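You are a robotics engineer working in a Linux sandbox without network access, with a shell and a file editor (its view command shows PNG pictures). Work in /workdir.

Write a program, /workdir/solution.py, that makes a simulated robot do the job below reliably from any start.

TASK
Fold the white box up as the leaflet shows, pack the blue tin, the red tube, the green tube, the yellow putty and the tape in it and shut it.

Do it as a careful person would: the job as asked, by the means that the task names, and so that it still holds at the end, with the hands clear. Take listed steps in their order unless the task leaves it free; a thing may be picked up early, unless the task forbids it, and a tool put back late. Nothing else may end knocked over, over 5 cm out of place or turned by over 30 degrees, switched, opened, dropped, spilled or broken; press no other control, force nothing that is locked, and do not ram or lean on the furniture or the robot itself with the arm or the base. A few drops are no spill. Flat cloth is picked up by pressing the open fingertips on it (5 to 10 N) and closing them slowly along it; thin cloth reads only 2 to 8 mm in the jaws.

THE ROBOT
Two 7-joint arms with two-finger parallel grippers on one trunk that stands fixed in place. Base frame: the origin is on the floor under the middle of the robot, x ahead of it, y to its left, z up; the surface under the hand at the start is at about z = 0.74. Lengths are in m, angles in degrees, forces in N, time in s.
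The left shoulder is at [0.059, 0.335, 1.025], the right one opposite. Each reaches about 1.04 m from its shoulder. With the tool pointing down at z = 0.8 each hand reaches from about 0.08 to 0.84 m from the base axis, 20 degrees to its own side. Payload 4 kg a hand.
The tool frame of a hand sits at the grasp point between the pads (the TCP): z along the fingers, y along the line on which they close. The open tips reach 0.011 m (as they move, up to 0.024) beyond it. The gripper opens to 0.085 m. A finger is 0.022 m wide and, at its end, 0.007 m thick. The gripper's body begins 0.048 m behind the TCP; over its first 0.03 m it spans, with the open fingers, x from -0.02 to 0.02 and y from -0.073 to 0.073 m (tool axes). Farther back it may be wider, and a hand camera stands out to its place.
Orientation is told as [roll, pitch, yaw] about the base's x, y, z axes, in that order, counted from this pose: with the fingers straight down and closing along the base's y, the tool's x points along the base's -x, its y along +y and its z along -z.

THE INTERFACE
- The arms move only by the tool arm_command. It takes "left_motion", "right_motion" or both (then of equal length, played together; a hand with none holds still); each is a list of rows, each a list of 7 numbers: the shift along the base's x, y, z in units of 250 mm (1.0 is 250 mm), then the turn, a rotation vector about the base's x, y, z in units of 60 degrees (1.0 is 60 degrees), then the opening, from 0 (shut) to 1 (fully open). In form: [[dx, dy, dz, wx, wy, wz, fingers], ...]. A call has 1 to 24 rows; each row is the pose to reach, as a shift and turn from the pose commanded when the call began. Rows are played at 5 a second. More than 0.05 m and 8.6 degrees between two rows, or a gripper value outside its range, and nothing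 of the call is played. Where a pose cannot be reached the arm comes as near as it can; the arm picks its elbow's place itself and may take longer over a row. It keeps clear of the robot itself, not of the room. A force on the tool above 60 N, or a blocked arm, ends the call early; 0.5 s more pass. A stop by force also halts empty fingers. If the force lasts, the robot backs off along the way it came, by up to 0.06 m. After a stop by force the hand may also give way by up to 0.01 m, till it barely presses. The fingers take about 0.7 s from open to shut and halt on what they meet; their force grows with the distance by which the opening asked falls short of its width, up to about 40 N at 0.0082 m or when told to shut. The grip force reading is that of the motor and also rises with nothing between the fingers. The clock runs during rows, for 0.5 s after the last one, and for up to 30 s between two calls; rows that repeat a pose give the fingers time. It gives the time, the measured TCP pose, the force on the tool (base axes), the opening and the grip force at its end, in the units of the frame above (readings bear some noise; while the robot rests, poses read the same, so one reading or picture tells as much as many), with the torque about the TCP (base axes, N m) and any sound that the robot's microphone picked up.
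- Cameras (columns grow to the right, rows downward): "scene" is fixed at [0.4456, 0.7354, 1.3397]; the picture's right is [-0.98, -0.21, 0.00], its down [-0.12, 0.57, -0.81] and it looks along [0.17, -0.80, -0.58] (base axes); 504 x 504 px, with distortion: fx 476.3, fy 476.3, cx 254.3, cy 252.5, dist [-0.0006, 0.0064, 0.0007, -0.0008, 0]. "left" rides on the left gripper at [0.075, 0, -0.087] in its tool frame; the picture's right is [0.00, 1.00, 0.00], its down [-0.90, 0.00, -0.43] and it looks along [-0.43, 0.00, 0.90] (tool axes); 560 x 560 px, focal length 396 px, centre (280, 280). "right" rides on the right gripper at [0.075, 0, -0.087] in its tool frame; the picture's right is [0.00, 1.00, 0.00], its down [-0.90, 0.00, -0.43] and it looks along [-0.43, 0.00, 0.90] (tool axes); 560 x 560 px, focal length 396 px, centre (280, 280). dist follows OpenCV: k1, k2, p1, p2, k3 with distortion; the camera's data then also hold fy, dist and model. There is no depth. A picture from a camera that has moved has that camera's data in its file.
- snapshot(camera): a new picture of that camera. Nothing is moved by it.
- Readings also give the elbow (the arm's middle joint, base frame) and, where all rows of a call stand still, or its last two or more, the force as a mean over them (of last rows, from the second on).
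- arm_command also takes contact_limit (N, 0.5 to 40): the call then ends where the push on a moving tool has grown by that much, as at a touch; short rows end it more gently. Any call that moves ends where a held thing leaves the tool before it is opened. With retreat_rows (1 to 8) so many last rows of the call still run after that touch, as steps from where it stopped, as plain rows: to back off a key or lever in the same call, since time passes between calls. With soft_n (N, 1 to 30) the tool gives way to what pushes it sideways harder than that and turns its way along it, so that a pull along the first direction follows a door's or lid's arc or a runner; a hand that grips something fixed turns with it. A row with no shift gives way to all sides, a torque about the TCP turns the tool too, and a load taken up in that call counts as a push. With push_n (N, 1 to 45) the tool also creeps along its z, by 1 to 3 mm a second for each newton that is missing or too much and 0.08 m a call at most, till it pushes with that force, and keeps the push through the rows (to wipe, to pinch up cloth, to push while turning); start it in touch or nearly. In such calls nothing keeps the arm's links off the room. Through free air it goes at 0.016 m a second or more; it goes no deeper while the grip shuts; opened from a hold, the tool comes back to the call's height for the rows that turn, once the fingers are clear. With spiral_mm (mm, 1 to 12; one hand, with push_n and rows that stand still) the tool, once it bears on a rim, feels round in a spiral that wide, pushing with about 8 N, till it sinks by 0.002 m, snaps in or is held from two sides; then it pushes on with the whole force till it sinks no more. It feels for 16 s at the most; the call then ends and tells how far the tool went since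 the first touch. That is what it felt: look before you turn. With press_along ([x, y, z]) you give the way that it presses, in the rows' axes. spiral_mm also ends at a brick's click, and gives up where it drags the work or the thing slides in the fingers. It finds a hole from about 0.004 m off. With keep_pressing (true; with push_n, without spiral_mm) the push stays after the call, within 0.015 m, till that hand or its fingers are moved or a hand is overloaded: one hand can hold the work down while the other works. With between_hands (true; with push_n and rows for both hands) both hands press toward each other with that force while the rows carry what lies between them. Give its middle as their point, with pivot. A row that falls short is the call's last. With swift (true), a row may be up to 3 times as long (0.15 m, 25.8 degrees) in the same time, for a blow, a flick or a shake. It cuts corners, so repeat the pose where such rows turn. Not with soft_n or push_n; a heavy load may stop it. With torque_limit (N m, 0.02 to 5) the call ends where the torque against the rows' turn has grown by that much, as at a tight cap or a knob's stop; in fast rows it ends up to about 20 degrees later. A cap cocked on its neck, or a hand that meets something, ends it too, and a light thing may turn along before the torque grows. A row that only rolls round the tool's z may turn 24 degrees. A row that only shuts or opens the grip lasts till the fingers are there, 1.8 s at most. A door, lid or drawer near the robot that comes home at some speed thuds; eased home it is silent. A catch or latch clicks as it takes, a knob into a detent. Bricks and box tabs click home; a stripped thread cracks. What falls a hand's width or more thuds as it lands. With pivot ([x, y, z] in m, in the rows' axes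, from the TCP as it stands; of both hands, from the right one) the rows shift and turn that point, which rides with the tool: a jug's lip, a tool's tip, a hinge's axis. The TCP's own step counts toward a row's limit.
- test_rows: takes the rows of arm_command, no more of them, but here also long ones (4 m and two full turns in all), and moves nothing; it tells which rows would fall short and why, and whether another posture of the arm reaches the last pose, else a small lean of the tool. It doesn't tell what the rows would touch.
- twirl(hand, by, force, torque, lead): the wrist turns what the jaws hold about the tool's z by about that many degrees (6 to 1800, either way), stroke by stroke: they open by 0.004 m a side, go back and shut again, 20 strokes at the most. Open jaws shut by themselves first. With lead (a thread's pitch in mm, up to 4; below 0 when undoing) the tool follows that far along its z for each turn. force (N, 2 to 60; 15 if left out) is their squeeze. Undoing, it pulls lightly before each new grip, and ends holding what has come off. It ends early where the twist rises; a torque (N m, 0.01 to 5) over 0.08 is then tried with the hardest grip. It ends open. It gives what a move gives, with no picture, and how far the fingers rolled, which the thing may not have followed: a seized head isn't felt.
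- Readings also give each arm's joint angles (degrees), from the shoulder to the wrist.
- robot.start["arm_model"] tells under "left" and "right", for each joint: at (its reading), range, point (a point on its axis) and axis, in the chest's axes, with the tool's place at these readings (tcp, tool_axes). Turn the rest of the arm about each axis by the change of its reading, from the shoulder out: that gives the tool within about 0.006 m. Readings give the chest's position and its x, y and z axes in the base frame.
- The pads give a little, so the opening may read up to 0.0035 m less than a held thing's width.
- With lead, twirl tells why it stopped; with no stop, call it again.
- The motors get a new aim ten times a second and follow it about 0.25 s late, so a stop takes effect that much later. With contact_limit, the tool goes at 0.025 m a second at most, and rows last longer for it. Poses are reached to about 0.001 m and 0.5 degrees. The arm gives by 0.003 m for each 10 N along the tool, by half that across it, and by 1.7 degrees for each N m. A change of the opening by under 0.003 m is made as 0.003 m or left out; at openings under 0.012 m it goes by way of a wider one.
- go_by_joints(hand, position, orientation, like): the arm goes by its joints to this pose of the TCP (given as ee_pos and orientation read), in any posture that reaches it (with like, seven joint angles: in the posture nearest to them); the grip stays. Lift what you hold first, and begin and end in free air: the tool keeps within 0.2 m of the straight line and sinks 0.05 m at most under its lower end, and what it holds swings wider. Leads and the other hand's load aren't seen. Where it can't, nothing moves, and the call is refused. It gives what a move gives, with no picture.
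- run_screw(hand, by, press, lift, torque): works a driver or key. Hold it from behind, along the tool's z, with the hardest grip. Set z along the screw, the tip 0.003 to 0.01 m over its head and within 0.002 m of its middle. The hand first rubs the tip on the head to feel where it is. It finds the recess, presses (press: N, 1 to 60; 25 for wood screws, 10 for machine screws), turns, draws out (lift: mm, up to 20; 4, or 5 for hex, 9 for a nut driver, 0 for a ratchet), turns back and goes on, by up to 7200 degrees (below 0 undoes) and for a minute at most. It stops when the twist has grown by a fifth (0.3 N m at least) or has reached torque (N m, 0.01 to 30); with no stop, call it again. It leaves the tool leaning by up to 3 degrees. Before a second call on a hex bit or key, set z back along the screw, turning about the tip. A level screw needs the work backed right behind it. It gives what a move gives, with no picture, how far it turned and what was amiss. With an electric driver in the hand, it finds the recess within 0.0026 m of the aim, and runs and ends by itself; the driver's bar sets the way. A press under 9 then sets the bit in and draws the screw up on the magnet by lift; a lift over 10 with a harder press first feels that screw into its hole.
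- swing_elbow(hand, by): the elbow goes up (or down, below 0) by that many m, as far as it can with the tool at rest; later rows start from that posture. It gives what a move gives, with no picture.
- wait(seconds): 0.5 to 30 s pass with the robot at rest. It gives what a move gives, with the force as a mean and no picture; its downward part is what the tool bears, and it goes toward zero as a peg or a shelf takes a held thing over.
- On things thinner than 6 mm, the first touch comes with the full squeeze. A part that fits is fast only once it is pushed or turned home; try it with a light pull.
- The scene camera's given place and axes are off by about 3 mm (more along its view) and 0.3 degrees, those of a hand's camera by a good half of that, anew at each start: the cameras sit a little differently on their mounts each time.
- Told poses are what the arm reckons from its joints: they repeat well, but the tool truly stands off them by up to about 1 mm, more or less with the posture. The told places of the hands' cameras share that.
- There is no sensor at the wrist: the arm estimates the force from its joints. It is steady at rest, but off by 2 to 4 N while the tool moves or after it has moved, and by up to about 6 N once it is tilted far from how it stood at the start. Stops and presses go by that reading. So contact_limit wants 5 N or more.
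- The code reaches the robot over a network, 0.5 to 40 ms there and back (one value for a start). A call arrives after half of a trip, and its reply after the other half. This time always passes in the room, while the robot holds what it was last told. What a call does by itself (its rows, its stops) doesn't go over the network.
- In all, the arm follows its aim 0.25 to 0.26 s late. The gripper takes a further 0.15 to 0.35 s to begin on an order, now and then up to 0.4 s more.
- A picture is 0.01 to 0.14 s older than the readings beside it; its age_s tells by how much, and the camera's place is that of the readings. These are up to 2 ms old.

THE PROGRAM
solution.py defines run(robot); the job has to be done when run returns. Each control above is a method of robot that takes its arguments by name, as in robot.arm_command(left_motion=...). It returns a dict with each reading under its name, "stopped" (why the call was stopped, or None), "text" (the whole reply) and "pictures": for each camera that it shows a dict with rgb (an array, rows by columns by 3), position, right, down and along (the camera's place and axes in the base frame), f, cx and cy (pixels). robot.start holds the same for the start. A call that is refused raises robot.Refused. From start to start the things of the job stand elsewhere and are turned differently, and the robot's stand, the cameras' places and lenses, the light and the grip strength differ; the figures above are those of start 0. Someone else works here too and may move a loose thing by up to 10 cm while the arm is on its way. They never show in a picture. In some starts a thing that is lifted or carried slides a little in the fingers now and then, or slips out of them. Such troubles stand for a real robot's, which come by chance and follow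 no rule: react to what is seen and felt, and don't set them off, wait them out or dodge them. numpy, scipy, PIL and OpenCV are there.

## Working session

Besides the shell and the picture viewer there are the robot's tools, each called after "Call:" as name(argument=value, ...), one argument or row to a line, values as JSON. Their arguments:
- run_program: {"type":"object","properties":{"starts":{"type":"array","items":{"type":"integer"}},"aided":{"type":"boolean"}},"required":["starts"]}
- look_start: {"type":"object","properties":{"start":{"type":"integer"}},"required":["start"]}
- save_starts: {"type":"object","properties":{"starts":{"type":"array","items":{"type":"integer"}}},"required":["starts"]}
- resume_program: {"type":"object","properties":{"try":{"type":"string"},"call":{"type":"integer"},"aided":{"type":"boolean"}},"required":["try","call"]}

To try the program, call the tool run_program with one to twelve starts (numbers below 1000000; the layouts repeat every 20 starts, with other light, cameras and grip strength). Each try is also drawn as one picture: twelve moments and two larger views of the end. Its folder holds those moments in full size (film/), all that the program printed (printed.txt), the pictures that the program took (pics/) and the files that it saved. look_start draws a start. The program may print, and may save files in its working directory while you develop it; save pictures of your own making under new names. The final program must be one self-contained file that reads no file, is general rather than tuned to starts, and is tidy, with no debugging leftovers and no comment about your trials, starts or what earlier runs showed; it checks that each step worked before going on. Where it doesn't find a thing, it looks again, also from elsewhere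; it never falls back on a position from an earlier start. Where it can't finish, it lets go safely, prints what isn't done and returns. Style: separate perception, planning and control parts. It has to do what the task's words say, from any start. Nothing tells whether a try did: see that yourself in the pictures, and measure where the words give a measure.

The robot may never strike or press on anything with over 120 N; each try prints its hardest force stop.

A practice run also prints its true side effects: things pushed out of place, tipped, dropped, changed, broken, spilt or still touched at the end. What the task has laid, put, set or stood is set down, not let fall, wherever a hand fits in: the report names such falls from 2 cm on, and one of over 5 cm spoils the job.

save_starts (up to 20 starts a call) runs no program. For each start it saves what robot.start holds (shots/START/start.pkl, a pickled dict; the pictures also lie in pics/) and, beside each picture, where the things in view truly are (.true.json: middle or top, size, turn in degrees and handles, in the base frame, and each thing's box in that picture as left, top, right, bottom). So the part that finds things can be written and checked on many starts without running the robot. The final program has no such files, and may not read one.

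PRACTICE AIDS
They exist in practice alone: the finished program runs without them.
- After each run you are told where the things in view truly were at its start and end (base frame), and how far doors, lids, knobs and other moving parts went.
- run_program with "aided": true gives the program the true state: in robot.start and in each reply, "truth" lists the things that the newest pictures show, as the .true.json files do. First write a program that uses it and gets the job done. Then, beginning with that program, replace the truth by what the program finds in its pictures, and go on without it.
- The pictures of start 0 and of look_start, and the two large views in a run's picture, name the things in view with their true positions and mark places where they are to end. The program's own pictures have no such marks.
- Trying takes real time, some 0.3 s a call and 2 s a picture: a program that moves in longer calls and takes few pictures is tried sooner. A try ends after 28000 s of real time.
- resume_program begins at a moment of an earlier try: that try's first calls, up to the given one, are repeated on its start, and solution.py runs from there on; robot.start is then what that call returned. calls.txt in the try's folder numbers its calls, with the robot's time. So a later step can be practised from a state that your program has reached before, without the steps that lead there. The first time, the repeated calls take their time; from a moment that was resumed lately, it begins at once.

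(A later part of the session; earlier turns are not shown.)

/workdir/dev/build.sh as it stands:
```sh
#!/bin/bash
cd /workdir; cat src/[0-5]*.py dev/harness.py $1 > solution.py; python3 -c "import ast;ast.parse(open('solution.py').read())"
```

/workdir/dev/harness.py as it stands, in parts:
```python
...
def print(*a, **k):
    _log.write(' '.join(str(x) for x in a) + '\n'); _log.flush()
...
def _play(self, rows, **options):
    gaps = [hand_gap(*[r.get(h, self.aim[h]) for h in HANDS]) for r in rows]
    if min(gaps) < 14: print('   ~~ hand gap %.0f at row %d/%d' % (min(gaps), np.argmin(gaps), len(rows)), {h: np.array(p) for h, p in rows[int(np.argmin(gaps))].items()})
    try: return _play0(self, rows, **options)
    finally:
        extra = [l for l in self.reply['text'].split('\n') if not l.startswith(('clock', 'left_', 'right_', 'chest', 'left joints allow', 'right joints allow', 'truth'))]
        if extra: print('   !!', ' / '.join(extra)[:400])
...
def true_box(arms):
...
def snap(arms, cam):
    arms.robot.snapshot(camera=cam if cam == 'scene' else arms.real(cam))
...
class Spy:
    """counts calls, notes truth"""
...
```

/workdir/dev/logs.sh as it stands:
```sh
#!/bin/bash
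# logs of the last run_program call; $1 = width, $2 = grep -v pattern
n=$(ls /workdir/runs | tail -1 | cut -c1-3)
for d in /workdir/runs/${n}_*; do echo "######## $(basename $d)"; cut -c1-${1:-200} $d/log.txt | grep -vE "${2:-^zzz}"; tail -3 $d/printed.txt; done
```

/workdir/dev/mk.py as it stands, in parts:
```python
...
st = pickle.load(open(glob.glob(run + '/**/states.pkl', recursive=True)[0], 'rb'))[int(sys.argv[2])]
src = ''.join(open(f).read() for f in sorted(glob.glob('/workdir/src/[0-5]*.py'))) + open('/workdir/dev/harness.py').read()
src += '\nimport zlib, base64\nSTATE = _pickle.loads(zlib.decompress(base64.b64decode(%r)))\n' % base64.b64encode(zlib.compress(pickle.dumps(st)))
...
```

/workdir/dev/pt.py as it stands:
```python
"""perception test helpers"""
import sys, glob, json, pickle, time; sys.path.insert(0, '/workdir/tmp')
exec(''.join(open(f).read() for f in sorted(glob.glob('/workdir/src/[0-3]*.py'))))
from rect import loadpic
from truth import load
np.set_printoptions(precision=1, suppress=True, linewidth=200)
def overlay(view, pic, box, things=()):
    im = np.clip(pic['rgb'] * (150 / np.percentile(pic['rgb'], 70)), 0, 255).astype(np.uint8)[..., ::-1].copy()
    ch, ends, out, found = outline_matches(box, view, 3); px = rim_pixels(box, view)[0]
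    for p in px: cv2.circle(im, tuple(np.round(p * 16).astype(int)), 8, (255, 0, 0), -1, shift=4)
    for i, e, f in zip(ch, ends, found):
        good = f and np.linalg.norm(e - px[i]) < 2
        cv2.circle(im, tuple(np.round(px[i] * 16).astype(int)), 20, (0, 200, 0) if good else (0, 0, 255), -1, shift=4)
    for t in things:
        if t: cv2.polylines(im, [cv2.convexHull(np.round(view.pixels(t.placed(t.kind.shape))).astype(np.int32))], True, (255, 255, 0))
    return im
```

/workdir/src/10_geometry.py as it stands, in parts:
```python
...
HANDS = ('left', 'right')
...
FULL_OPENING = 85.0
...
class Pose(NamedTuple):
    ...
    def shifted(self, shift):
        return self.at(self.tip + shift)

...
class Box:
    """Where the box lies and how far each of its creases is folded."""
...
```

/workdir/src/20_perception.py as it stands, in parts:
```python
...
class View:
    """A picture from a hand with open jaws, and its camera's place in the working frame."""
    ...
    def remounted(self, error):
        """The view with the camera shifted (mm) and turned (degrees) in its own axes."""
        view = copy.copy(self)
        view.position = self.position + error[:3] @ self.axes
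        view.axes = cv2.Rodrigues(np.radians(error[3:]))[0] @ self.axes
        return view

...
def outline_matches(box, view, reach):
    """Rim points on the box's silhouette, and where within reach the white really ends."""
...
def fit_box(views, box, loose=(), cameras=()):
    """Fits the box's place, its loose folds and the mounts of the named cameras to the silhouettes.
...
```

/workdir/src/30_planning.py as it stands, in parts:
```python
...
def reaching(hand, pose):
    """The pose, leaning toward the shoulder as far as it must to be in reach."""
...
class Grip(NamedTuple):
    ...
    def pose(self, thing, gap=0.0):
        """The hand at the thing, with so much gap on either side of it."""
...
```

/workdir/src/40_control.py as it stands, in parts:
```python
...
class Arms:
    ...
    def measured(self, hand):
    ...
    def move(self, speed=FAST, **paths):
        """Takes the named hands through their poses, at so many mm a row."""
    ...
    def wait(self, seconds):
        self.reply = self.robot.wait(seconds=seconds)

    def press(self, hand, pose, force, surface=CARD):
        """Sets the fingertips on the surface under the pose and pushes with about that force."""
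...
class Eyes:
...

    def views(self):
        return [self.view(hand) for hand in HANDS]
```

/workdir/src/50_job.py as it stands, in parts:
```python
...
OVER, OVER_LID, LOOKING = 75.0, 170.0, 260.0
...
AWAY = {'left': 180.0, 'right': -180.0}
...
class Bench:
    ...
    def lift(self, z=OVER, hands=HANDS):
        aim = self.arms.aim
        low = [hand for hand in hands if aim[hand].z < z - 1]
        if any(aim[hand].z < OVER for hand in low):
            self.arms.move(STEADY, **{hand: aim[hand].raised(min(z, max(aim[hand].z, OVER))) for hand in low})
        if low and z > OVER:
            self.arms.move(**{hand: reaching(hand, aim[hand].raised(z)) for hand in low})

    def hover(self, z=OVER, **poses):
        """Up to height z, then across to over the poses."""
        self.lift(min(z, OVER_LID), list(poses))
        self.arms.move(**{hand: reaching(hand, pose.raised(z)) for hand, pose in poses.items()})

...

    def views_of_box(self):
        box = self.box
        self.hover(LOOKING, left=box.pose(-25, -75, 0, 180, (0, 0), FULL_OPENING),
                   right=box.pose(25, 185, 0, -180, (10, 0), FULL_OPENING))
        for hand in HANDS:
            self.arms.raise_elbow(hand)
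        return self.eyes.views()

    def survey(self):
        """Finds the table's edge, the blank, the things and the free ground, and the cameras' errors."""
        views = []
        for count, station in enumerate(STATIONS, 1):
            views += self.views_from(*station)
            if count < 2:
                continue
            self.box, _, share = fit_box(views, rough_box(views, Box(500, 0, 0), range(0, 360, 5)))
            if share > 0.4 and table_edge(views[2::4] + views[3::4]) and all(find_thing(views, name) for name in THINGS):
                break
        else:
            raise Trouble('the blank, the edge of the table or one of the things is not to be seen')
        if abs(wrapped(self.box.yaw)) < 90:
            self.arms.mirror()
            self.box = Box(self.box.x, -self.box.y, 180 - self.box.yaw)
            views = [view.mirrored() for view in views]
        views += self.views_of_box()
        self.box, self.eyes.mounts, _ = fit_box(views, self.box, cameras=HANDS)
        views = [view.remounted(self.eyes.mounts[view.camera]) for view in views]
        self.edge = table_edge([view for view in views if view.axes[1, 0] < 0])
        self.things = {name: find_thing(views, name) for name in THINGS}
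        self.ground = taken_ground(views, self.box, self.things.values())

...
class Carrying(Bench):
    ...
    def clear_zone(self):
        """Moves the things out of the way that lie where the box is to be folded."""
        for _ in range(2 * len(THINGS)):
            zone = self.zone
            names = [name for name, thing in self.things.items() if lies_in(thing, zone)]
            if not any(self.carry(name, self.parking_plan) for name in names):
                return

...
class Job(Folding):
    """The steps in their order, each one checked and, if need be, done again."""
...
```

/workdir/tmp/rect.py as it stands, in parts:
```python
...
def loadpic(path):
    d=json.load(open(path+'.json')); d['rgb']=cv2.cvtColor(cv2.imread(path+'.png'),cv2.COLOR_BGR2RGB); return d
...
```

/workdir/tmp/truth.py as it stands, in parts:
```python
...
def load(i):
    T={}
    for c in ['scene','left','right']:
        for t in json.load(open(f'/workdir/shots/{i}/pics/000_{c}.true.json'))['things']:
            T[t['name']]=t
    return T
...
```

Call:
run_program(
  starts=[0,2,14],
  aided=true,
)

```text
start 0: the program ran to its end; ended at 346 s after 285 calls; force stops 0; side effects: none; picture: runs/038_start0/film.png
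truly, at the start (base frame, m): white box middle [0.667, 0.048, 0.741], turned 143.0 degrees; blue tin middle [0.655, 0.324, 0.749], turned -92.0 degrees; white box inside top [0.666, 0.046, 0.742], turned 143.0 degrees; red tube middle [0.53, 0.303, 0.748], turned -18.0 degrees; green tube middle [0.503, -0.265, 0.748], turned -8.0 degrees; yellow putty middle [0.624, -0.333, 0.748], turned -124.0 degrees; tape middle [0.665, -0.253, 0.749], turned 2.0 degrees; white box lid flap middle [0.493, -0.18, 0.741], turned to 0.0 degrees (shut 90.0, open 0.0); white box right side middle [0.583, 0.112, 0.741], turned to -0.0 degrees (shut 90.0, open 0.0); white box right front ear middle [0.645, 0.192, 0.741], turned to -0.0 degrees (shut 90.0, open 0.0); white box lid middle [0.548, -0.108, 0.741], turned to 0.0 degrees (shut 90.0, open 0.0); white box left lid wing middle [0.622, -0.169, 0.741], turned to 0.0 degrees (shut 90.0, open 0.0); white box right back ear middle [0.523, 0.032, 0.741], turned to 0.0 degrees (shut 90.0, open 0.0); white box right lid wing middle [0.47, -0.052, 0.741], turned to 0.0 degrees (shut 90.0, open 0.0); white box back wall middle [0.606, -0.032, 0.741], turned to -0.0 degrees (shut 90.0, open 0.0); white box left back ear middle [0.69, -0.095, 0.741], turned to 0.0 degrees (shut 90.0, open 0.0)
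truly, at the end (base frame, m): white box middle [0.501, 0.016, 0.741], turned 177.0 degrees; blue tin middle [0.655, 0.324, 0.749], turned -92.0 degrees; white box inside top [0.501, 0.015, 0.743], turned 177.0 degrees; red tube middle [0.53, 0.303, 0.748], turned -18.0 degrees; green tube middle [0.504, -0.357, 0.748], turned -1.0 degrees; yellow putty middle [0.624, -0.333, 0.748], turned -124.0 degrees; tape middle [0.665, -0.253, 0.749], turned 2.0 degrees; white box front wall middle [0.507, 0.116, 0.741], turned to 0.0 degrees (shut 90.0, open 0.0); white box lid middle [0.49, -0.179, 0.741], turned to 0.0 degrees (shut 90.0, open 0.0); white box wall top middle [0.508, 0.143, 0.741], turned to -0.0 degrees (shut 90.0, open 0.0); white box right lid wing middle [0.394, -0.177, 0.741], turned to 0.4 degrees (shut 90.0, open 0.0); white box inner wall middle [0.51, 0.17, 0.741], turned to -0.0 degrees (shut 90.0, open 0.0); white box back wall middle [0.495, -0.084, 0.741], turned to -0.0 degrees (shut 90.0, open 0.0); white box left front ear middle [0.612, 0.112, 0.741], turned to -0.0 degrees (shut 90.0, open 0.0); white box lid flap middle [0.485, -0.27, 0.741], turned to 0.2 degrees (shut 90.0, open 0.0); white box right back ear middle [0.39, -0.077, 0.741], turned to 0.1 degrees (shut 90.0, open 0.0)
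truly, parts that move: white box lid flap turns from 90 (shut) to 0 (open) degrees: 0 at the start, 0 to 0.3 on the way, 0.2 at the end; white box right side turns from 90 (shut) to 0 (open) degrees: -0 at the start, -0 to 0.1 on the way, 0.1 at the end; white box right front ear turns from 90 (shut) to 0 (open) degrees: -0 at the start, -0 to -0 on the way, 0 at the end; white box lid turns from 90 (shut) to 0 (open) degrees: 0 at the start, 0 to 0 on the way, 0 at the end; white box left lid wing turns from 90 (shut) to 0 (open) degrees: 0 at the start, 0 to 0.6 on the way, 0.5 at the end; white box right back ear turns from 90 (shut) to 0 (open) degrees: 0 at the start, 0 to 0.2 on the way, 0.1 at the end; white box right lid wing turns from 90 (shut) to 0 (open) degrees: 0 at the start, 0 to 0.5 on the way, 0.4 at the end; white box back wall turns from 90 (shut) to 0 (open) degrees: -0 at the start, -0 to -0 on the way, -0 at the end

start 2: the program ran to its end; ended at 670 s after 345 calls; force stops 2, the hardest at 63 N; side effects: none; picture: runs/038_start2/film.png
truly, at the start (base frame, m): white box middle [0.392, -0.035, 0.741], turned -1.0 degrees; blue tin middle [0.469, 0.357, 0.749], turned -51.0 degrees; white box inside top [0.392, -0.034, 0.742], turned -1.0 degrees; red tube middle [0.319, 0.32, 0.748], turned 2.0 degrees; green tube middle [0.426, -0.308, 0.748], turned 13.0 degrees; yellow putty middle [0.531, -0.31, 0.748], turned 142.0 degrees; tape middle [0.615, -0.345, 0.749], turned 118.0 degrees; white box right back ear middle [0.498, 0.063, 0.741], turned to 0.0 degrees (shut 90.0, open 0.0); white box back wall middle [0.393, 0.065, 0.741], turned to -0.0 degrees (shut 90.0, open 0.0); white box right lid wing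 middle [0.49, 0.163, 0.741], turned to 0.0 degrees (shut 90.0, open 0.0); white box lid middle [0.394, 0.16, 0.741], turned to 0.0 degrees (shut 90.0, open 0.0); white box right front ear middle [0.496, -0.138, 0.741], turned to -0.0 degrees (shut 90.0, open 0.0); white box inner wall middle [0.39, -0.189, 0.741], turned to -0.0 degrees (shut 90.0, open 0.0); white box wall top middle [0.39, -0.162, 0.741], turned to -0.0 degrees (shut 90.0, open 0.0); white box right side middle [0.498, -0.036, 0.741], turned to -0.0 degrees (shut 90.0, open 0.0); white box front wall middle [0.391, -0.135, 0.741], turned to -0.0 degrees (shut 90.0, open 0.0)
truly, at the end (base frame, m): white box middle [0.344, -0.067, 0.741], turned 4.0 degrees; blue tin middle [0.469, 0.357, 0.749], turned -51.0 degrees; white box inside top [0.344, -0.065, 0.742], turned 4.0 degrees; red tube middle [0.321, 0.357, 0.748], turned 0.0 degrees; green tube middle [0.426, -0.308, 0.748], turned 13.0 degrees; yellow putty middle [0.531, -0.31, 0.748], turned 142.0 degrees; tape middle [0.615, -0.345, 0.749], turned 118.0 degrees; white box inner wall middle [0.35, -0.159, 0.792], turned to 67.8 degrees (shut 90.0, open 0.0); white box right front ear middle [0.402, -0.139, 0.767], turned to 82.5 degrees (shut 90.0, open 0.0); white box wall top middle [0.351, -0.179, 0.776], turned to 38.5 degrees (shut 90.0, open 0.0); white box right back ear middle [0.395, 0.013, 0.767], turned to 81.9 degrees (shut 90.0, open 0.0); white box left back ear middle [0.283, 0.005, 0.766], turned to 83.4 degrees (shut 90.0, open 0.0); white box front wall middle [0.35, -0.16, 0.757], turned to 41.1 degrees (shut 90.0, open 0.0); white box right side middle [0.426, -0.061, 0.766], turned to 86.2 degrees (shut 90.0, open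 0.0); white box left side middle [0.262, -0.072, 0.766], turned to 87.9 degrees (shut 90.0, open 0.0); white box left front ear middle [0.296, -0.145, 0.766], turned to 84.9 degrees (shut 90.0, open 0.0)
truly, parts that move: white box right back ear turns from 90 (shut) to 0 (open) degrees: 0 at the start, -19 to 139.8 on the way, 81.9 at the end; white box back wall turns from 90 (shut) to 0 (open) degrees: -0 at the start, -1.8 to 1.5 on the way, -0 at the end; white box right lid wing turns from 90 (shut) to 0 (open) degrees: 0 at the start, 0 to 53.1 on the way, 22.8 at the end; white box lid turns from 90 (shut) to 0 (open) degrees: 0 at the start, -1.3 to 2.9 on the way, -0 at the end; white box right front ear turns from 90 (shut) to 0 (open) degrees: -0 at the start, -19 to 139 on the way, 82.5 at the end; white box inner wall turns from 90 (shut) to 0 (open) degrees: -0 at the start, -0 to 116.5 on the way, 67.8 at the end; white box wall top turns from 90 (shut) to 0 (open) degrees: -0 at the start, -4.3 to 70.9 on the way, 38.5 at the end; white box right side turns from 90 (shut) to 0 (open) degrees: -0 at the start, -0 to 144.1 on the way, 86.2 at the end

start 14: the program ran to its end; ended at 1158 s after 655 calls; force stops 1, the hardest at 60 N; side effects: none; picture: runs/038_start14/film.png
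truly, at the start (base frame, m): white box middle [0.505, 0.094, 0.741], turned 133.0 degrees; blue tin middle [0.373, 0.259, 0.749], turned 163.0 degrees; white box inside top [0.504, 0.093, 0.742], turned 133.0 degrees; red tube middle [0.537, 0.378, 0.748], turned -18.0 degrees; green tube middle [0.508, -0.301, 0.748], turned 15.0 degrees; yellow putty middle [0.692, -0.235, 0.748], turned 8.0 degrees; tape middle [0.41, -0.211, 0.749], turned 95.0 degrees; white box left lid wing middle [0.425, -0.112, 0.741], turned to 0.0 degrees (shut 90.0, open 0.0); white box left back ear middle [0.504, -0.051, 0.741], turned to 0.0 degrees (shut 90.0, open 0.0); white box right front ear middle [0.508, 0.241, 0.741], turned to -0.0 degrees (shut 90.0, open 0.0); white box right side middle [0.433, 0.171, 0.741], turned to 0.0 degrees (shut 90.0, open 0.0); white box front wall middle [0.578, 0.162, 0.741], turned to -0.0 degrees (shut 90.0, open 0.0); white box wall top middle [0.598, 0.181, 0.741], turned to -0.0 degrees (shut 90.0, open 0.0); white box inner wall middle [0.618, 0.199, 0.741], turned to -0.0 degrees (shut 90.0, open 0.0); white box lid middle [0.362, -0.039, 0.741], turned to -0.0 degrees (shut 90.0, open 0.0); easel upright middle [0.477, -0.415, 0.748], turned -90.0 degrees
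truly, at the end (base frame, m): white box middle [0.463, 0.367, 0.756], turned 173.0 degrees; blue tin middle [0.384, 0.135, 0.749], turned -153.0 degrees; white box inside top [0.463, 0.366, 0.757], turned 173.0 degrees; red tube middle [0.389, 0.064, 0.748], turned 39.0 degrees; green tube middle [0.334, 0.059, 0.748], turned 106.0 degrees; white box lid flap middle [0.436, 0.158, 0.883], turned to 55.4 degrees (shut 90.0, open 0.0); white box wall top middle [0.471, 0.429, 0.818], turned to 81.6 degrees (shut 90.0, open 0.0); white box right lid wing middle [0.366, 0.223, 0.825], turned to 87.0 degrees (shut 90.0, open 0.0); white box lid middle [0.442, 0.201, 0.81], turned to 28.4 degrees (shut 90.0, open 0.0); white box left lid wing middle [0.521, 0.203, 0.825], turned to 85.8 degrees (shut 90.0, open 0.0); white box front wall middle [0.472, 0.436, 0.795], turned to 89.5 degrees (shut 90.0, open 0.0); white box inner wall middle [0.471, 0.43, 0.795], turned to 97.5 degrees (shut 90.0, open 0.0); white box left side middle [0.544, 0.352, 0.78], turned to 88.8 degrees (shut 90.0, open 0.0); white box right side middle [0.381, 0.373, 0.78], turned to 88.8 degrees (shut 90.0, open 0.0); white box right back ear middle [0.398, 0.296, 0.765], turned to 83.6 degrees (shut 90.0, open 0.0); white box left back ear middle [0.508, 0.282, 0.765], turned to 83.6 degrees (shut 90.0, open 0.0)
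truly, parts that move: white box left lid wing turns from 90 (shut) to 0 (open) degrees: 0 at the start, 0 to 144.3 on the way, 85.8 at the end; white box left back ear turns from 90 (shut) to 0 (open) degrees: 0 at the start, -14.5 to 141.6 on the way, 83.6 at the end; white box right front ear turns from 90 (shut) to 0 (open) degrees: -0 at the start, -20.5 to 142 on the way, 89.6 at the end; white box right side turns from 90 (shut) to 0 (open) degrees: 0 at the start, 0 to 144.6 on the way, 88.8 at the end; white box front wall turns from 90 (shut) to 0 (open) degrees: -0 at the start, -2.5 to 90.8 on the way, 89.5 at the end; white box wall top turns from 90 (shut) to 0 (open) degrees: -0 at the start, -4.1 to 88.3 on the way, 81.6 at the end; white box inner wall turns from 90 (shut) to 0 (open) degrees: -0 at the start, -0 to 122.9 on the way, 97.5 at the end; white box lid turns from 90 (shut) to 0 (open) degrees: -0 at the start, -2.6 to 34.5 on the way, 28.4 at the end
```

```bash
cd /workdir; dev/logs.sh 230 'changed by as much'
```

```text
######## 038_start0
  survey flip 1.0 box [666.5  47.6 142.7] err [ 0.  -0.1 -0. ] edge 398.4
    b 655 324 -92 z9 err 0.1 -0.4 -0 | r 530 303 -18 z8 err -1.0 -0.1 1 | g 503 -265 -8 z8 err -0.2 0.0 0 | y 624 -333 -124 z8 err -0.3 0.4 -0 | t 665 -253 2 z9 err -0.2 0.5 0
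    close right green tube 503 -265 -8 z8 err 0.5 -0.5 0
    carry green tube right turn 180 lean [0. 0.] gap 12 to [ 504.4 -356.   360. ] call 16
    width 22.3
    close right green tube 504 -357 -1 z8 err 0.6 0.1 0
  look true 161 31 160.0/0 err [-0.8 -0.2  0.1]  t=61
  look true 131 23 168.4/0 err [-0.3 -0.3  0. ]  t=78
  look true 124 20 170.8/0 err [-0.2 -0.   0.1]  t=97
  look true 123 19 171.0/0 err [-0.1 -0.3  0. ]  t=113
  look true 119 19 172.0/0 err [ 0.1 -0.1  0.1]  t=128
  look true 117 18 172.8/0 err [-0.  -0.2 -0.1]  t=145
  TROUBLE in slide_to_edge : the blank does not come to the edge of the table call 110 {'left': array([515.4,  90. , 260. , 180. ,   0. ,   0. ,  85. ]), 'right': array([ 465.4, -170. ,  260. , -180. ,  -10. ,    0. ,   85. ])}
  look true 117 18 172.8/0 err [ 0.1 -0.3 -0.1]  t=150
  look true 114 18 173.6/0 err [-0.3 -0.4  0. ]  t=165
  look true 112 18 174.5/0 err [-0.2 -0.4  0.1]  t=182
  look true 110 17 174.9/0 err [-0.2 -0.3  0.1]  t=198
  look true 108 17 175.3/0 err [-0.3 -0.3  0.1]  t=213
  look true 108 17 175.4/0 err [ 0.2 -0.3  0. ]  t=228
  look true 107 17 175.7/0 err [-0.2 -0.   0.1]  t=245
  TROUBLE in slide_to_edge : the blank does not come to the edge of the table call 197 {'left': array([515.4,  90. , 260. , 180. ,   0. ,   0. ,  85. ]), 'right': array([ 465.4, -170. ,  260. , -180. ,  -10. ,    0. ,   85. ])}
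  look true 107 17 175.7/0 err [-0.3 -0.2  0. ]  t=249
  look true 107 17 175.9/0 err [ 0.1 -0.1 -0. ]  t=267
  look true 106 16 175.8/0 err [ 0.1 -0.3  0. ]  t=283
  look true 106 17 176.2/0 err [-0.1 -0.3 -0. ]  t=298
  look true 104 17 176.3/0 err [-0.2 -0.1  0.1]  t=314
  look true 103 17 176.6/0 err [0.1 0.  0. ]  t=329
  look true 103 16 176.8/0 err [ 0.3 -0.2 -0. ]  t=344
  TROUBLE in slide_to_edge : the blank does not come to the edge of the table call 283 {'left': array([515.4,  90. , 260. , 180. ,   0. ,   0. ,  85. ]), 'right': array([ 465.4, -170. ,  260. , -180. ,  -10. ,    0. ,   85. ])}
Stopped: the blank does not come to the edge of the table.  Not done: bend the creases, fold the sides up, fold the ears in, fold the front wall, move the tray, fold the back wall, the wings and the flap, pack the blue tin, pack t
== end call 285 real 186 cpu 25
######## 038_start14
  survey flip 1.0 box [505.   94.3 133. ] err [ 0.3 -0.6 -0.1] edge 298.9
    b 373 259 163 z9 err 0.3 -1.0 0 | r 537 378 -18 z8 err -0.4 -1.3 0 | g 508 -301 15 z8 err -0.9 1.2 -0 | y 692 -235 8 z8 err -1.9 -0.6 -0 | t 410 -211 95 z9 err 0.2 0.3 0
    close left blue tin 373 259 163 z9 err 0.7 -0.7 1
    carry blue tin left turn 180 lean [0. 0.] gap 12 to [368.9 316.    0. ] call 16
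    width 49.9
    close left blue tin 368 316 180 z9 err 0.1 -0.0 -1
    close right green tube 508 -301 15 z8 err -1.2 0.9 -0
    carry green tube right turn 180 lean [0. 0.] gap 12 to [ 536.9 -308.     0. ] call 32
    width 22.7
    close right green tube 537 -308 0 z8 err -0.7 0.8 -1
    close right tape 410 -211 95 z9 err -0.7 0.8 0
    carry tape right turn 180 lean [0. 0.] gap 12 to [ 404.9 -356.     0. ] call 48
    width 42.9
    close right tape 405 -356 67 z9 err -0.7 0.7 0
    close right tape 405 -356 67 z9 err -0.8 1.0 0
    carry tape right turn 180 lean [0. 0.] gap 12 to [ 404.9 -356.     0. ] call 64
    width 45.1
    close right tape 405 -356 36 z9 err -0.4 0.8 0
  look true 126 44 162.0/0 err [ 0.3 -0.1 -0.1]  t=118
  look true 106 23 172.2/0 err [-0.1 -0.2  0.1] FW=1 t=134
  look true 99 18 176.0/0 err [0.2 0.  0.1] FW=1 t=150
  look true 97 16 177.3/0 err [0.1 0.2 0.1] FW=1 t=165
    close right tape 405 -356 36 z9 err -1.1 0.8 0
    carry tape right turn 180 lean [0. 0.] gap 12 to [ 404.9 -356.     0. ] call 135
    width 45.4
    close right tape 405 -356 7 z9 err -0.1 0.4 0
  look true 97 16 177.9/0 err [-0.  -0.2  0.1] FW=1 t=206
    close right tape 405 -356 7 z9 err -0.7 0.5 0
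    carry tape right turn 180 lean [0. 0.] gap 12 to [ 404.9 -356.     0. ] call 163
    width 42.2
    close right tape 405 -356 -22 z9 err -0.4 0.5 0
== loosen_wing call 173
  look true 97 16 178.1/0 err [-0.   0.2 -0. ] NW=34 t=266
== loosen_far_side call 196
  look true 103 17 177.9/0 err [ 1.4 -0.1 -0.3] NS=1 NW=34 FS=24(31) FW=22(0) t=308
    close right tape 405 -356 -22 z9 err -1.0 0.1 0
    carry tape right turn 180 lean [0. 0.] gap 12 to [ 404.9 -356.     0. ] call 224
    width 45.4
    close right tape 405 -356 -52 z9 err 0.0 0.4 0
  look true 98 16 178.5/0 err [ 1.7 -0.1 -0.3] NS=1 NW=34 FS=24(31) FW=22(0) t=347
  look true 97 16 178.7/0 err [ 1.6 -0.2 -0.2] NS=1 NW=34 FS=24(31) FW=22(0) t=361
== loosen_flap call 260
  look true 100 16 178.1/0 err [ 1.7 -0.4 -0.3] FLAP=17(29) NS=1 NW=34 FS=24(31) FW=22(0) t=402
  look true 98 16 178.4/0 err [ 1.5 -0.4 -0.3] FLAP=17(29) NS=1 NW=34 FS=24(31) FW=22(0) t=418
    close right tape 405 -356 -52 z9 err -0.7 0.6 0
    carry tape right turn 180 lean [0. 0.] gap 12 to [ 404.9 -356.     0. ] call 300
    width 45.4
    close right tape 405 -356 -82 z9 err -0.2 0.8 0
  look true 97 16 178.5/0 err [ 1.7 -0.4 -0.3] FLAP=17(29) NS=1 NW=34 FS=24(31) FW=22(0) t=458
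== loosen_inner_wall call 323
  look true 98 16 179.0/0 err [ 2.   0.1 -0.3] FRONT=-1 TOP=-1 INNER=17(31) FLAP=17(29) NS=1 NFE=1 NW=34 FS=24(31) FFE=1 FW=22(0) t=499
  look true 95 16 179.3/0 err [ 1.4 -0.1 -0.2] TOP=-1 INNER=17(31) FLAP=17(29) NS=1 NFE=1 NW=34 FS=24(31) FFE=1 FW=22(0) t=514
== fold_sides call 358
  look true 97 14 179.7/0 err [1.2 0.1 0.1] TOP=-1 INNER=18(31) FLAP=17(29) NS=86 NFE=-8(0) NBE=-8(0) NW=34 FS=85 FFE=-1 FBE=-1 FW=22(0) t=629
== fold_ears call 391
  look true 97 14 179.8/0 err [ 1.2 -0.1  0. ] TOP=-1 INNER=18(31) FLAP=17(29) NS=83 NFE=84 NBE=84 NW=33 FS=82 FFE=83 FBE=84 FW=23(0) t=742
== roll_front call 431
   !! stopped in row 5 (left hand): the held thing left the tool; the commanded pose is now the measured one
== tuck_front call 449
   !! heard: click, click
  look true 97 15 179.2/0 err [ 0.3  1.2 -0.2] FRONT=89 TOP=84(90) INNER=95(90) FLAP=18(29) NS=89 NFE=90 NBE=84 NW=33 FS=89 FFE=90 FBE=84 FW=23(0) t=812
== shift_tray call 474
  look true 107 85 179.8/0 err [1.6 1.7 0.1] FRONT=90 TOP=82(90) INNER=97(90) FLAP=18(29) NS=89 NFE=90 NBE=84 NW=33 FS=89 FFE=90 FBE=83 FW=23(0) t=828
== fold_back call 485
== fold_lid_flaps call 497
  look BAD the box is not to be seen true 108 74 180.0/30 err [ -0.8 -14.   -0. ] FRONT=90 TOP=82(90) INNER=97(90) BACK=30(24) LID=0(7) FLAP=54 NS=89 NFE=90 NBE=84 NW=88 FS=89 FFE=90 FBE=83 FW=86 t=946
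== pack blue tin call 526
    close left blue tin 368 316 180 z9 err -0.0 0.1 -0
    carry blue tin left turn 90 lean [0. 0.] gap 12 to [389. 109.   0.] call 531
    width 73.9
    close left blue tin None
== pack red tube call 541
    close left red tube 537 378 -18 z8 err -0.3 -0.8 1
    carry red tube left turn 180 lean [0. 0.] gap 12 to [385.  57.   0.] call 547
    width 22.4
    close left red tube 385 57 -1 z8 err 0.9 -0.8 -0
== pack green tube call 557
    close right green tube 537 -308 0 z8 err -0.7 0.9 -0
    carry green tube right turn 180 lean [0. 0.] gap 12 to [385.  19.   0.] call 563
    width 22.7
    close right green tube None
== pack yellow putty call 574
    close right yellow putty 692 -235 8 z8 err -0.3 1.3 -1
    carry yellow putty right turn 0 lean [0. 0.] gap 12 to [456.  35. 180.] call 580
    width 32.0
    close right yellow putty None
== pack tape call 591
    close right tape 405 -356 -82 z9 err -0.8 0.8 0
    carry tape right turn 180 lean [0. 0.] gap 12 to [454.  95.   0.] call 597
    width 45.1
    close right tape None
  look BAD the box is not to be seen true 160 376 179.0/24 err [ 0.2 38.2  3.2] FRONT=90 TOP=82(90) INNER=97(90) BACK=32(24) LID=-2(7) FLAP=54 NS=89 NFE=90 NBE=84 NW=88 FS=89 FFE=90 FBE=84 FW=86 t=1090
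== shut_lid call 614
   !! stops so far: 1, the hardest at 60 N / stopped in row 3 (right hand): the force on the tool passed its limit at 60 N (the readings are from after the stop); the commanded pose is now the measured one
  TROUBLE in shut_lid : stopped in row 3 (right hand): the force on the tool passed its limit at 60 N (the readings are from after the stop); the commanded pose is now the measured one call 617 {'left': array([460.4, 478.1,  30.3,
   !! stops so far: 1, the hardest at 60 N
   !! stops so far: 1, the hardest at 60 N
   !! stops so far: 1, the hardest at 60 N
   !! stops so far: 1, the hardest at 60 N
  look BAD None true 160 376 179.0/24 err [ 1.  -6.2  0.4] FRONT=90 TOP=82(90) INNER=97(90) BACK=32(24) LID=-2(7) FLAP=54 NS=89 NFE=90 NBE=84 NW=88 FS=89 FFE=90 FBE=84 FW=86 t=1108
   !! stops so far: 1, the hardest at 60 N
  look BAD None true 160 376 179.0/24 err [ 0.9 -6.3  0.4] FRONT=90 TOP=82(90) INNER=97(90) BACK=32(24) LID=-2(7) FLAP=54 NS=89 NFE=90 NBE=84 NW=88 FS=89 FFE=90 FBE=84 FW=86 t=1111
== shut_lid call 631
   !! stops so far: 1, the hardest at 60 N
   !! stops so far: 1, the hardest at 60 N
   !! stops so far: 1, the hardest at 60 N
   !! stops so far: 1, the hardest at 60 N
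   !! stops so far: 1, the hardest at 60 N
   !! stops so far: 1, the hardest at 60 N
   !! stops so far: 1, the hardest at 60 N
   !! stops so far: 1, the hardest at 60 N
   !! stops so far: 1, the hardest at 60 N
   !! stops so far: 1, the hardest at 60 N
   !! stops so far: 1, the hardest at 60 N
   !! stops so far: 1, the hardest at 60 N
   !! stops so far: 1, the hardest at 60 N
   !! stops so far: 1, the hardest at 60 N
   !! stops so far: 1, the hardest at 60 N
   !! stops so far: 1, the hardest at 60 N
   !! stops so far: 1, the hardest at 60 N
   !! stops so far: 1, the hardest at 60 N
   !! stops so far: 1, the hardest at 60 N
   !! stops so far: 1, the hardest at 60 N
  look BAD the box is not to be seen true 164 367 173.0/11 err [ -2.5 -19.4  -0.1] FRONT=90 TOP=82(90) INNER=98(90) BACK=31(90) LID=28(90) FLAP=55(90) NS=89 NFE=90 NBE=84(90) NW=87 FS=89 FFE=90 FBE=84(90) FW=86 t=1158
The box is folded, packed and shut.
== end call 655 real 545 cpu 40
######## 038_start2
  survey flip -1.0 box [391.7  35.  180.7] err [ 1.1 -2.5  0.1] edge 250.0
    b 469 -357 51 z9 err 0.9 -2.5 -0 | r 319 -320 -2 z8 err 1.6 -1.2 -1 | g 426 308 -13 z8 err -0.4 -1.5 0 | y 531 310 -142 z8 err 0.6 -1.4 -0 | t 615 345 -118 z9 err -0.2 2.0 0
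    close right red tube 319 -320 -2 z8 err -1.0 -1.2 -1
    carry red tube right turn 180 lean [0. 0.] gap 12 to [ 320. -356.   -0.] call 16
    width 22.7
    close right red tube 321 -357 -0 z8 err -1.5 -0.8 -0
  look true 101 20 179.6/0 err [ 0.8 -2.3  0.1]  t=56
  look true 95 18 179.7/0 err [ 0.7 -2.7  0.2]  t=72
== loosen_wing call 53
  look true 95 18 179.8/0 err [ 0.9 -2.4  0.1] NW=35 t=110
== loosen_far_side call 76
  look true 100 19 179.6/0 err [ 2.1 -2.5 -0. ] NS=1 NW=35 FS=24(31) FBE=-1 FW=22(0) t=152
  look true 94 19 179.6/0 err [ 2.2 -2.9 -0.1] NS=1 NW=35 FS=24(31) FBE=-1 FW=22(0) t=167
== loosen_flap call 111
  look BAD None true 96 19 179.1/0 err [ 2.4 -3.1 -0.1] FLAP=15(29) NS=1 NW=35 FS=24(31) FBE=-1 FW=22(0) t=209
== loosen_inner_wall call 133
  look true 98 19 179.7/0 err [ 2.4 -2.2 -0.1] TOP=-1 INNER=17(31) FLAP=15(29) NS=1 NFE=1 NW=35 FS=24(31) FFE=1 FBE=-1 FW=22(0) t=251
  look true 94 18 179.6/0 err [ 2.  -2.7 -0. ] TOP=-1 INNER=17(31) FLAP=15(29) NS=1 NFE=1 NW=35 FS=24(31) FFE=1 FBE=-1 FW=22(0) t=266
== fold_sides call 168
  look BAD None true 96 16 180.4/0 err [ 1.3 -3.4  0.3] TOP=-1 INNER=17(31) FLAP=15(29) NS=87 NFE=-12(0) NBE=-12(0) NW=35 FS=86 FFE=-8(0) FBE=-8(0) FW=22(0) t=380
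== fold_ears call 201
  look true 97 16 180.5/0 err [ 1.8 -3.   0.2] TOP=-1 INNER=17(31) FLAP=15(29) NS=83 NFE=85 NBE=84 NW=34 FS=82 FFE=82 FBE=82 FW=23(0) t=492
== roll_front call 241
== tuck_front call 259
   !! stopped in row 7 (right hand): the held thing left the tool; the commanded pose is now the measured one
   !! left hand out of reach, approached as far as the arm can: row 7 (row 7: joint 3, 5 at its end (1 is at the shoulder); short by 0.039 m and 5.0 degrees)
  TROUBLE in tuck_front : a pose is out of reach call 279 {'left': array([389.8,  85.1,  22.4, 180.7,  22. ,   0.3,  12.5]), 'right': array([ 325.6, -150.2,   74.5, -179.6,   -4.6,    1.8,    0. ])}
  look true 92 69 176.6/0 err [-0.5 -1.8 -0.2] FRONT=50 TOP=24 INNER=68 FLAP=16(29) NS=88 NFE=86 NBE=84 NW=34 FS=86 FFE=84 FBE=82 FW=23(0) t=569
== roll_front call 288
== tuck_front call 305
   !! stops so far: 1, the hardest at 63 N / stopped in row 5 (right hand): the force on the tool passed its limit at 63 N (the readings are from after the stop); the commanded pose is now the measured one
  TROUBLE in tuck_front : stopped in row 5 (right hand): the force on the tool passed its limit at 63 N (the readings are from after the stop); the commanded pose is now the measured one call 310 {'left': array([388.4, 129.1,  55.
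   !! stops so far: 1, the hardest at 63 N
   !! stops so far: 1, the hardest at 63 N
   !! stops so far: 1, the hardest at 63 N
   !! stops so far: 1, the hardest at 63 N
  look BAD None true 93 68 176.3/0 err [ 0.5 -6.5 -0.1] FRONT=47 TOP=24 INNER=68 FLAP=16(29) NS=87 NFE=85 NBE=84 NW=34 FS=86 FFE=84 FBE=82 FW=23(0) t=624
== roll_front call 319
   !! stops so far: 1, the hardest at 63 N
   !! stops so far: 1, the hardest at 63 N
   !! stops so far: 1, the hardest at 63 N
   !! stops so far: 1, the hardest at 63 N
   !! stops so far: 1, the hardest at 63 N
   !! stops so far: 1, the hardest at 63 N
   !! stops so far: 1, the hardest at 63 N
   !! stops so far: 1, the hardest at 63 N
   !! stops so far: 1, the hardest at 63 N
   !! stops so far: 1, the hardest at 63 N
   !! stops so far: 1, the hardest at 63 N
   !! stops so far: 1, the hardest at 63 N
   !! stops so far: 1, the hardest at 63 N
   !! stops so far: 1, the hardest at 63 N
   !! stops so far: 1, the hardest at 63 N
   !! stops so far: 1, the hardest at 63 N
== tuck_front call 336
   !! stops so far: 1, the hardest at 63 N
   !! stops so far: 1, the hardest at 63 N
   !! stops so far: 1, the hardest at 63 N
   !! stops so far: 1, the hardest at 63 N
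   !! stops so far: 2, the hardest at 63 N / stopped in row 4 (right hand): the force on the tool passed its limit at 60 N (the readings are from after the stop); the commanded pose is now the measured one
  TROUBLE in tuck_front : stopped in row 4 (right hand): the force on the tool passed its limit at 60 N (the readings are from after the stop); the commanded pose is now the measured one call 341 {'left': array([389.1, 135. ,  52.
   !! stops so far: 2, the hardest at 63 N
   !! stops so far: 2, the hardest at 63 N
   !! stops so far: 2, the hardest at 63 N
Stopped: stopped in row 4 (right hand): the force on the tool passed its limit at 60 N (the readings are from after the stop); the commanded pose is now the measured one.  Not done: fold the front wall, move the tray, fold the bac
== end call 345 real 323 cpu 22
```

```bash
cd /workdir; python3 - <<'E'
p='/workdir/dev/harness.py'; s=open(p).read()
s=s.replace("'right joints allow', 'truth'))","'right joints allow', 'truth', 'stops so far')) and 'changed by as much' not in l")
open(p,'w').write(s)
E
cat >> dev/pt.py <<'E'
def run_pics(run):
    d = glob.glob('/workdir/runs/%s' % run)[0]
    return d, [f[:-4] for f in sorted(glob.glob(d + '/pics/*.png'), key=lambda f: int(f.split('/')[-1].split('_')[0])) if not f.split('/')[-1].startswith('000')]
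def looks(run):
    d, files = run_pics(run)
    for L in pickle.load(open(d + '/looks.pkl', 'rb')):
        L['files'] = [files[i] for i in L['calls']]; L['run'] = d.split('/')[-1]
        yield L
def views_of(L, mounts=True):
    pics = [loadpic(f) for f in L['files']]
    return [View(p, L['flip'], L['table'][c], c).remounted(L['mounts'][c] * mounts) for p, c in zip(pics, L['cameras'])], pics
E
cat > tmp/t5.py <<'E'
exec(open('/workdir/dev/pt.py').read())
for run,true in (('038_start2',(391.7,35,180.7)),('038_start0',(666.5,47.6,142.7)),('038_start14',(505,94.3,133))):
    d,files=run_pics(run); L=next(looks(run)); n=L['calls'][0]
    print(run, n, {c:L['mounts'][c].round(2) for c in HANDS})
    pics=[loadpic(f) for f in files[:n]]; cams=[f.split('_')[-1] for f in files[:n]]
    V=[View(p,L['flip'],L['table'][c],c) for p,c in zip(pics,cams)]
    for v in V:
        b,_,sh=fit_box([v],Box(*true)); b2,_,sh2=fit_box([v.remounted(L['mounts'][v.camera])],Box(*true))
        print('  ',v.camera,v.position,len(outline_matches(b,v,3)[0]),np.array([b.x,b.y,b.yaw])-true,'%.2f'%sh,np.array([b2.x,b2.y,b2.yaw])-true)
    if run=='038_start2':
        b,m,_=fit_box(V,Box(*true),cameras=HANDS)
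        ims=[overlay(v.remounted(m[v.camera]),p,b) for v,p in zip(V,pics)]
        cv2.imwrite('/workdir/tmp/m.png',np.vstack([np.hstack(ims[:3]),np.hstack(ims[3:6])]))
E
python3 tmp/t5.py
```

```text
038_start2 6 {'left': array([-3.1,  3.6, -2.6, -0.6, -0.1,  0.2]), 'right': array([-2. , -0.8,  1.2,  0.1, -0.1, -0.1])}
   left [ 373.1 -260.4  422.6] 61 [ 1.8 -6.5  0.4] 0.61 [ 1.1 -2.9  0.1]
   right [373.  260.7 423.2] 53 [ 0.6 -0.2  0. ] 0.53 [1.  0.8 0.1]
   left [ 514.8 -259.8  410.1] 93 [-2.2 -0.8  0.4] 0.93 [ 1.1 -3.   0.1]
   right [514.8 260.7 411.6] 76 [ 1.  -1.1  0.1] 0.76 [ 1.3 -2.1  0.1]
   right [491.7 111.5 371.4] 134 [ 1. -1.  0.] 1.00 [ 1.1 -2.4  0.1]
   left [ 423.5 -150.6  382.3] 116 [-1.8  0.8  0.5] 1.00 [ 1.3 -2.2  0. ]
038_start0 6 {'left': array([-0.6,  0.4,  2.4,  0.1, -0.1,  0. ]), 'right': array([ 2.3, -1.3,  1.8, -0. ,  0.4, -0.1])}
   left [373.7 260.3 423. ] 104 [-1.8 -0.7  0.1] 1.00 [ 0.1 -0.2  0. ]
   right [ 373.5 -259.3  423.4] 96 [ 0.2  1.4 -0.1] 0.97 [-0. -0. -0.]
   left [514.7 259.6 410.4] 25 [ 1.6 -1.9 -0.2] 0.25 [-0.4 -0.7 -0.1]
   right [ 515.2 -259.8  411.3] 55 [-2.4  0.7  0.3] 0.54 [-0.4  0.1  0.1]
   left [759.6  58.5 387.2] 113 [ 1.4 -1.1  0. ] 0.97 [-0.  -0.4 -0. ]
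   right [ 576.7 -116.6  382.6] 116 [-1.5  0.1  0.2] 0.99 [ 0.2  0.  -0. ]
038_start14 6 {'left': array([ 3.5,  0.5,  4. , -0. ,  0.1,  0. ]), 'right': array([-0.6, -0.7,  3.2, -0.3, -0.2, -0.2])}
   left [373.6 260.3 423.3] 97 [-0.9 -3.5 -0.1] 0.97 [ 0.4 -0.4 -0.1]
   right [ 373.  -260.1  423.2] 57 [ 0.9 -1.9 -0. ] 0.57 [-0.3 -1.1 -0.1]
   left [515.6 260.8 410.5] 60 [ 2.1  2.4 -0.2] 0.60 [ 0.3 -0.4 -0.2]
   right [ 514.5 -260.2  411.3] 61 [-3.6  2.   0.1] 0.55 [-0.  -0.5  0. ]
   left [627.3  68.9 370.9] 136 [ 4.3  0.3 -0.1] 0.91 [ 0.3 -0.5 -0.1]
   right [387.1 -53.3 382.4] 115 [-0.4  0.9 -0.1] 0.84 [ 0.2 -0.7 -0.2]
```

View /workdir/tmp/m.png

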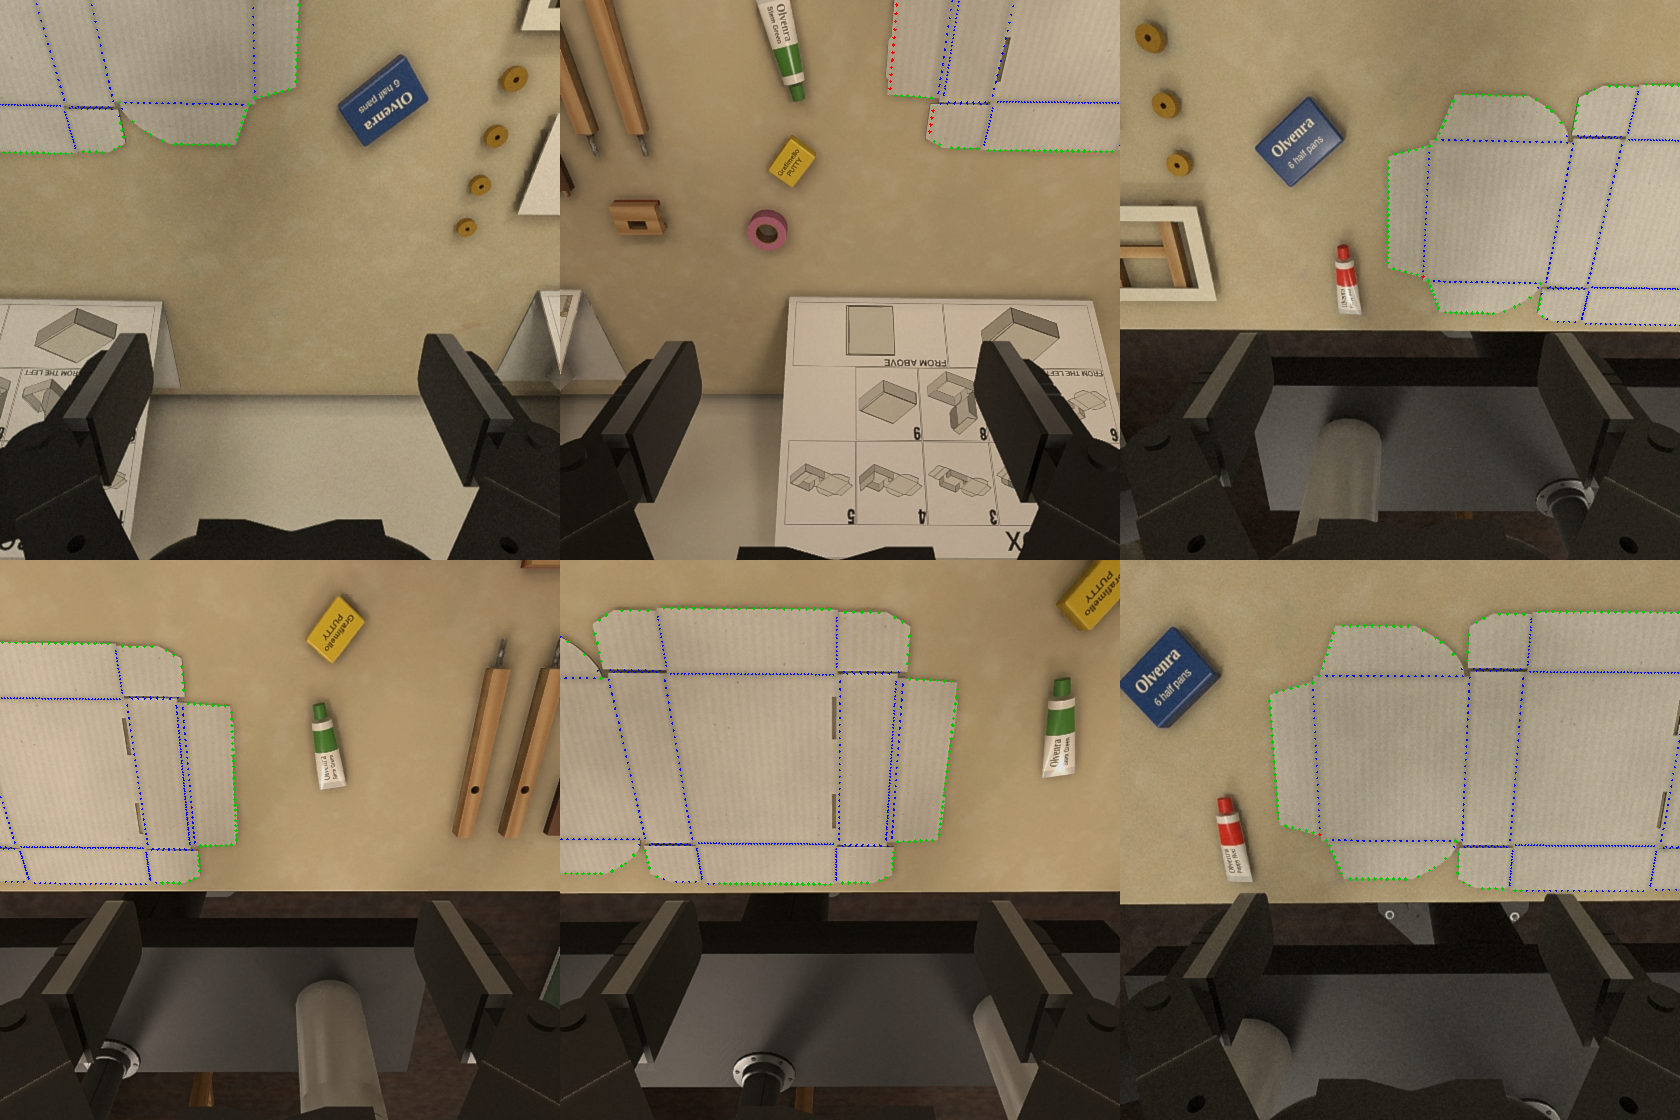

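```bash
cd /workdir; python3 - <<'E'
p='/workdir/src/50_job.py'; s=open(p).read()
s=s.replace('''    def views_of_box(self):
        box = self.box
        self.hover(LOOKING, left=box.pose(-25, -75, 0, 180, (0, 0), FULL_OPENING),
                   right=box.pose(25, 185, 0, -180, (10, 0), FULL_OPENING))
''','''    def views_of_box(self, turned=False):
        box, yaw, way = self.box, *((0, -1) if turned else (180, 1))
        self.hover(LOOKING, left=box.pose(-25 * way, -75, 0, yaw, (0, 0), FULL_OPENING),
                   right=box.pose(25 * way, 185, 0, -yaw, (10 * way, 0), FULL_OPENING))
''')
s=s.replace("        views += self.views_of_box()\n","        views += self.views_of_box(turned=True) + self.views_of_box()\n")
open(p,'w').write(s)
p='/workdir/src/40_control.py'; s=open(p).read()
s=s.replace('''    def views(self):
        return''','''    def views(self):
        self.arms.wait(0.5)
        return''')
open(p,'w').write(s)
E
cat > dev/e4.py <<'E'
def run(robot):
    job = Job(Spy(robot)); job.survey(); job.clear_zone(); a = job.arms
    def state(tag):
        b = true_box(a); print(tag, ' '.join('%s %s F%s' % (h[0], a.measured(h).tip, a.force(h)) for h in HANDS), 'box %.1f %.1f %.1f' % (b.x, b.y, b.yaw))
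    spots = {'left': (-20, -30), 'right': (-20, 200)}
    for force, speed, lean, opening in ((8, 12, -5, 0), (20, 12, -5, 0), (8, 3, -5, 0), (3, 12, 0, 0), (8, 12, 15, 0)):
        box = true_box(a)
        poses = {h: reaching(h, box.pose(u, v, 0, AWAY[h], (lean, 0), opening)) for h, (u, v) in spots.items()}
        job.hover(30, **poses)
        for h in HANDS: a.press(h, poses[h], force)
        state('pressed %d %d %d' % (force, speed, lean))
        for k in range(2):
            a.move(speed, **{h: a.aim[h].shifted([-14, 0, 0]) for h in HANDS}); state('   ')
        job.lift(30)
    box = true_box(a)
    poses = {'left': box.pose(-79 - 11 - 8, -150, 0, 180), 'right': box.pose(-71 - 11 - 8, 285, 0, -180)}
    poses = {h: reaching(h, p) for h, p in poses.items()}
    job.hover(30, **poses)
    for h in HANDS: a.press(h, poses[h], 4, 0.0)
    state('edge')
    for k in range(3):
        a.move(12, **{h: a.aim[h].shifted(box.way(20, 0)) for h in HANDS}); state('   ')
    snap(a, 'scene')
E
dev/build.sh dev/e4.py
```

```text
(no output)
```

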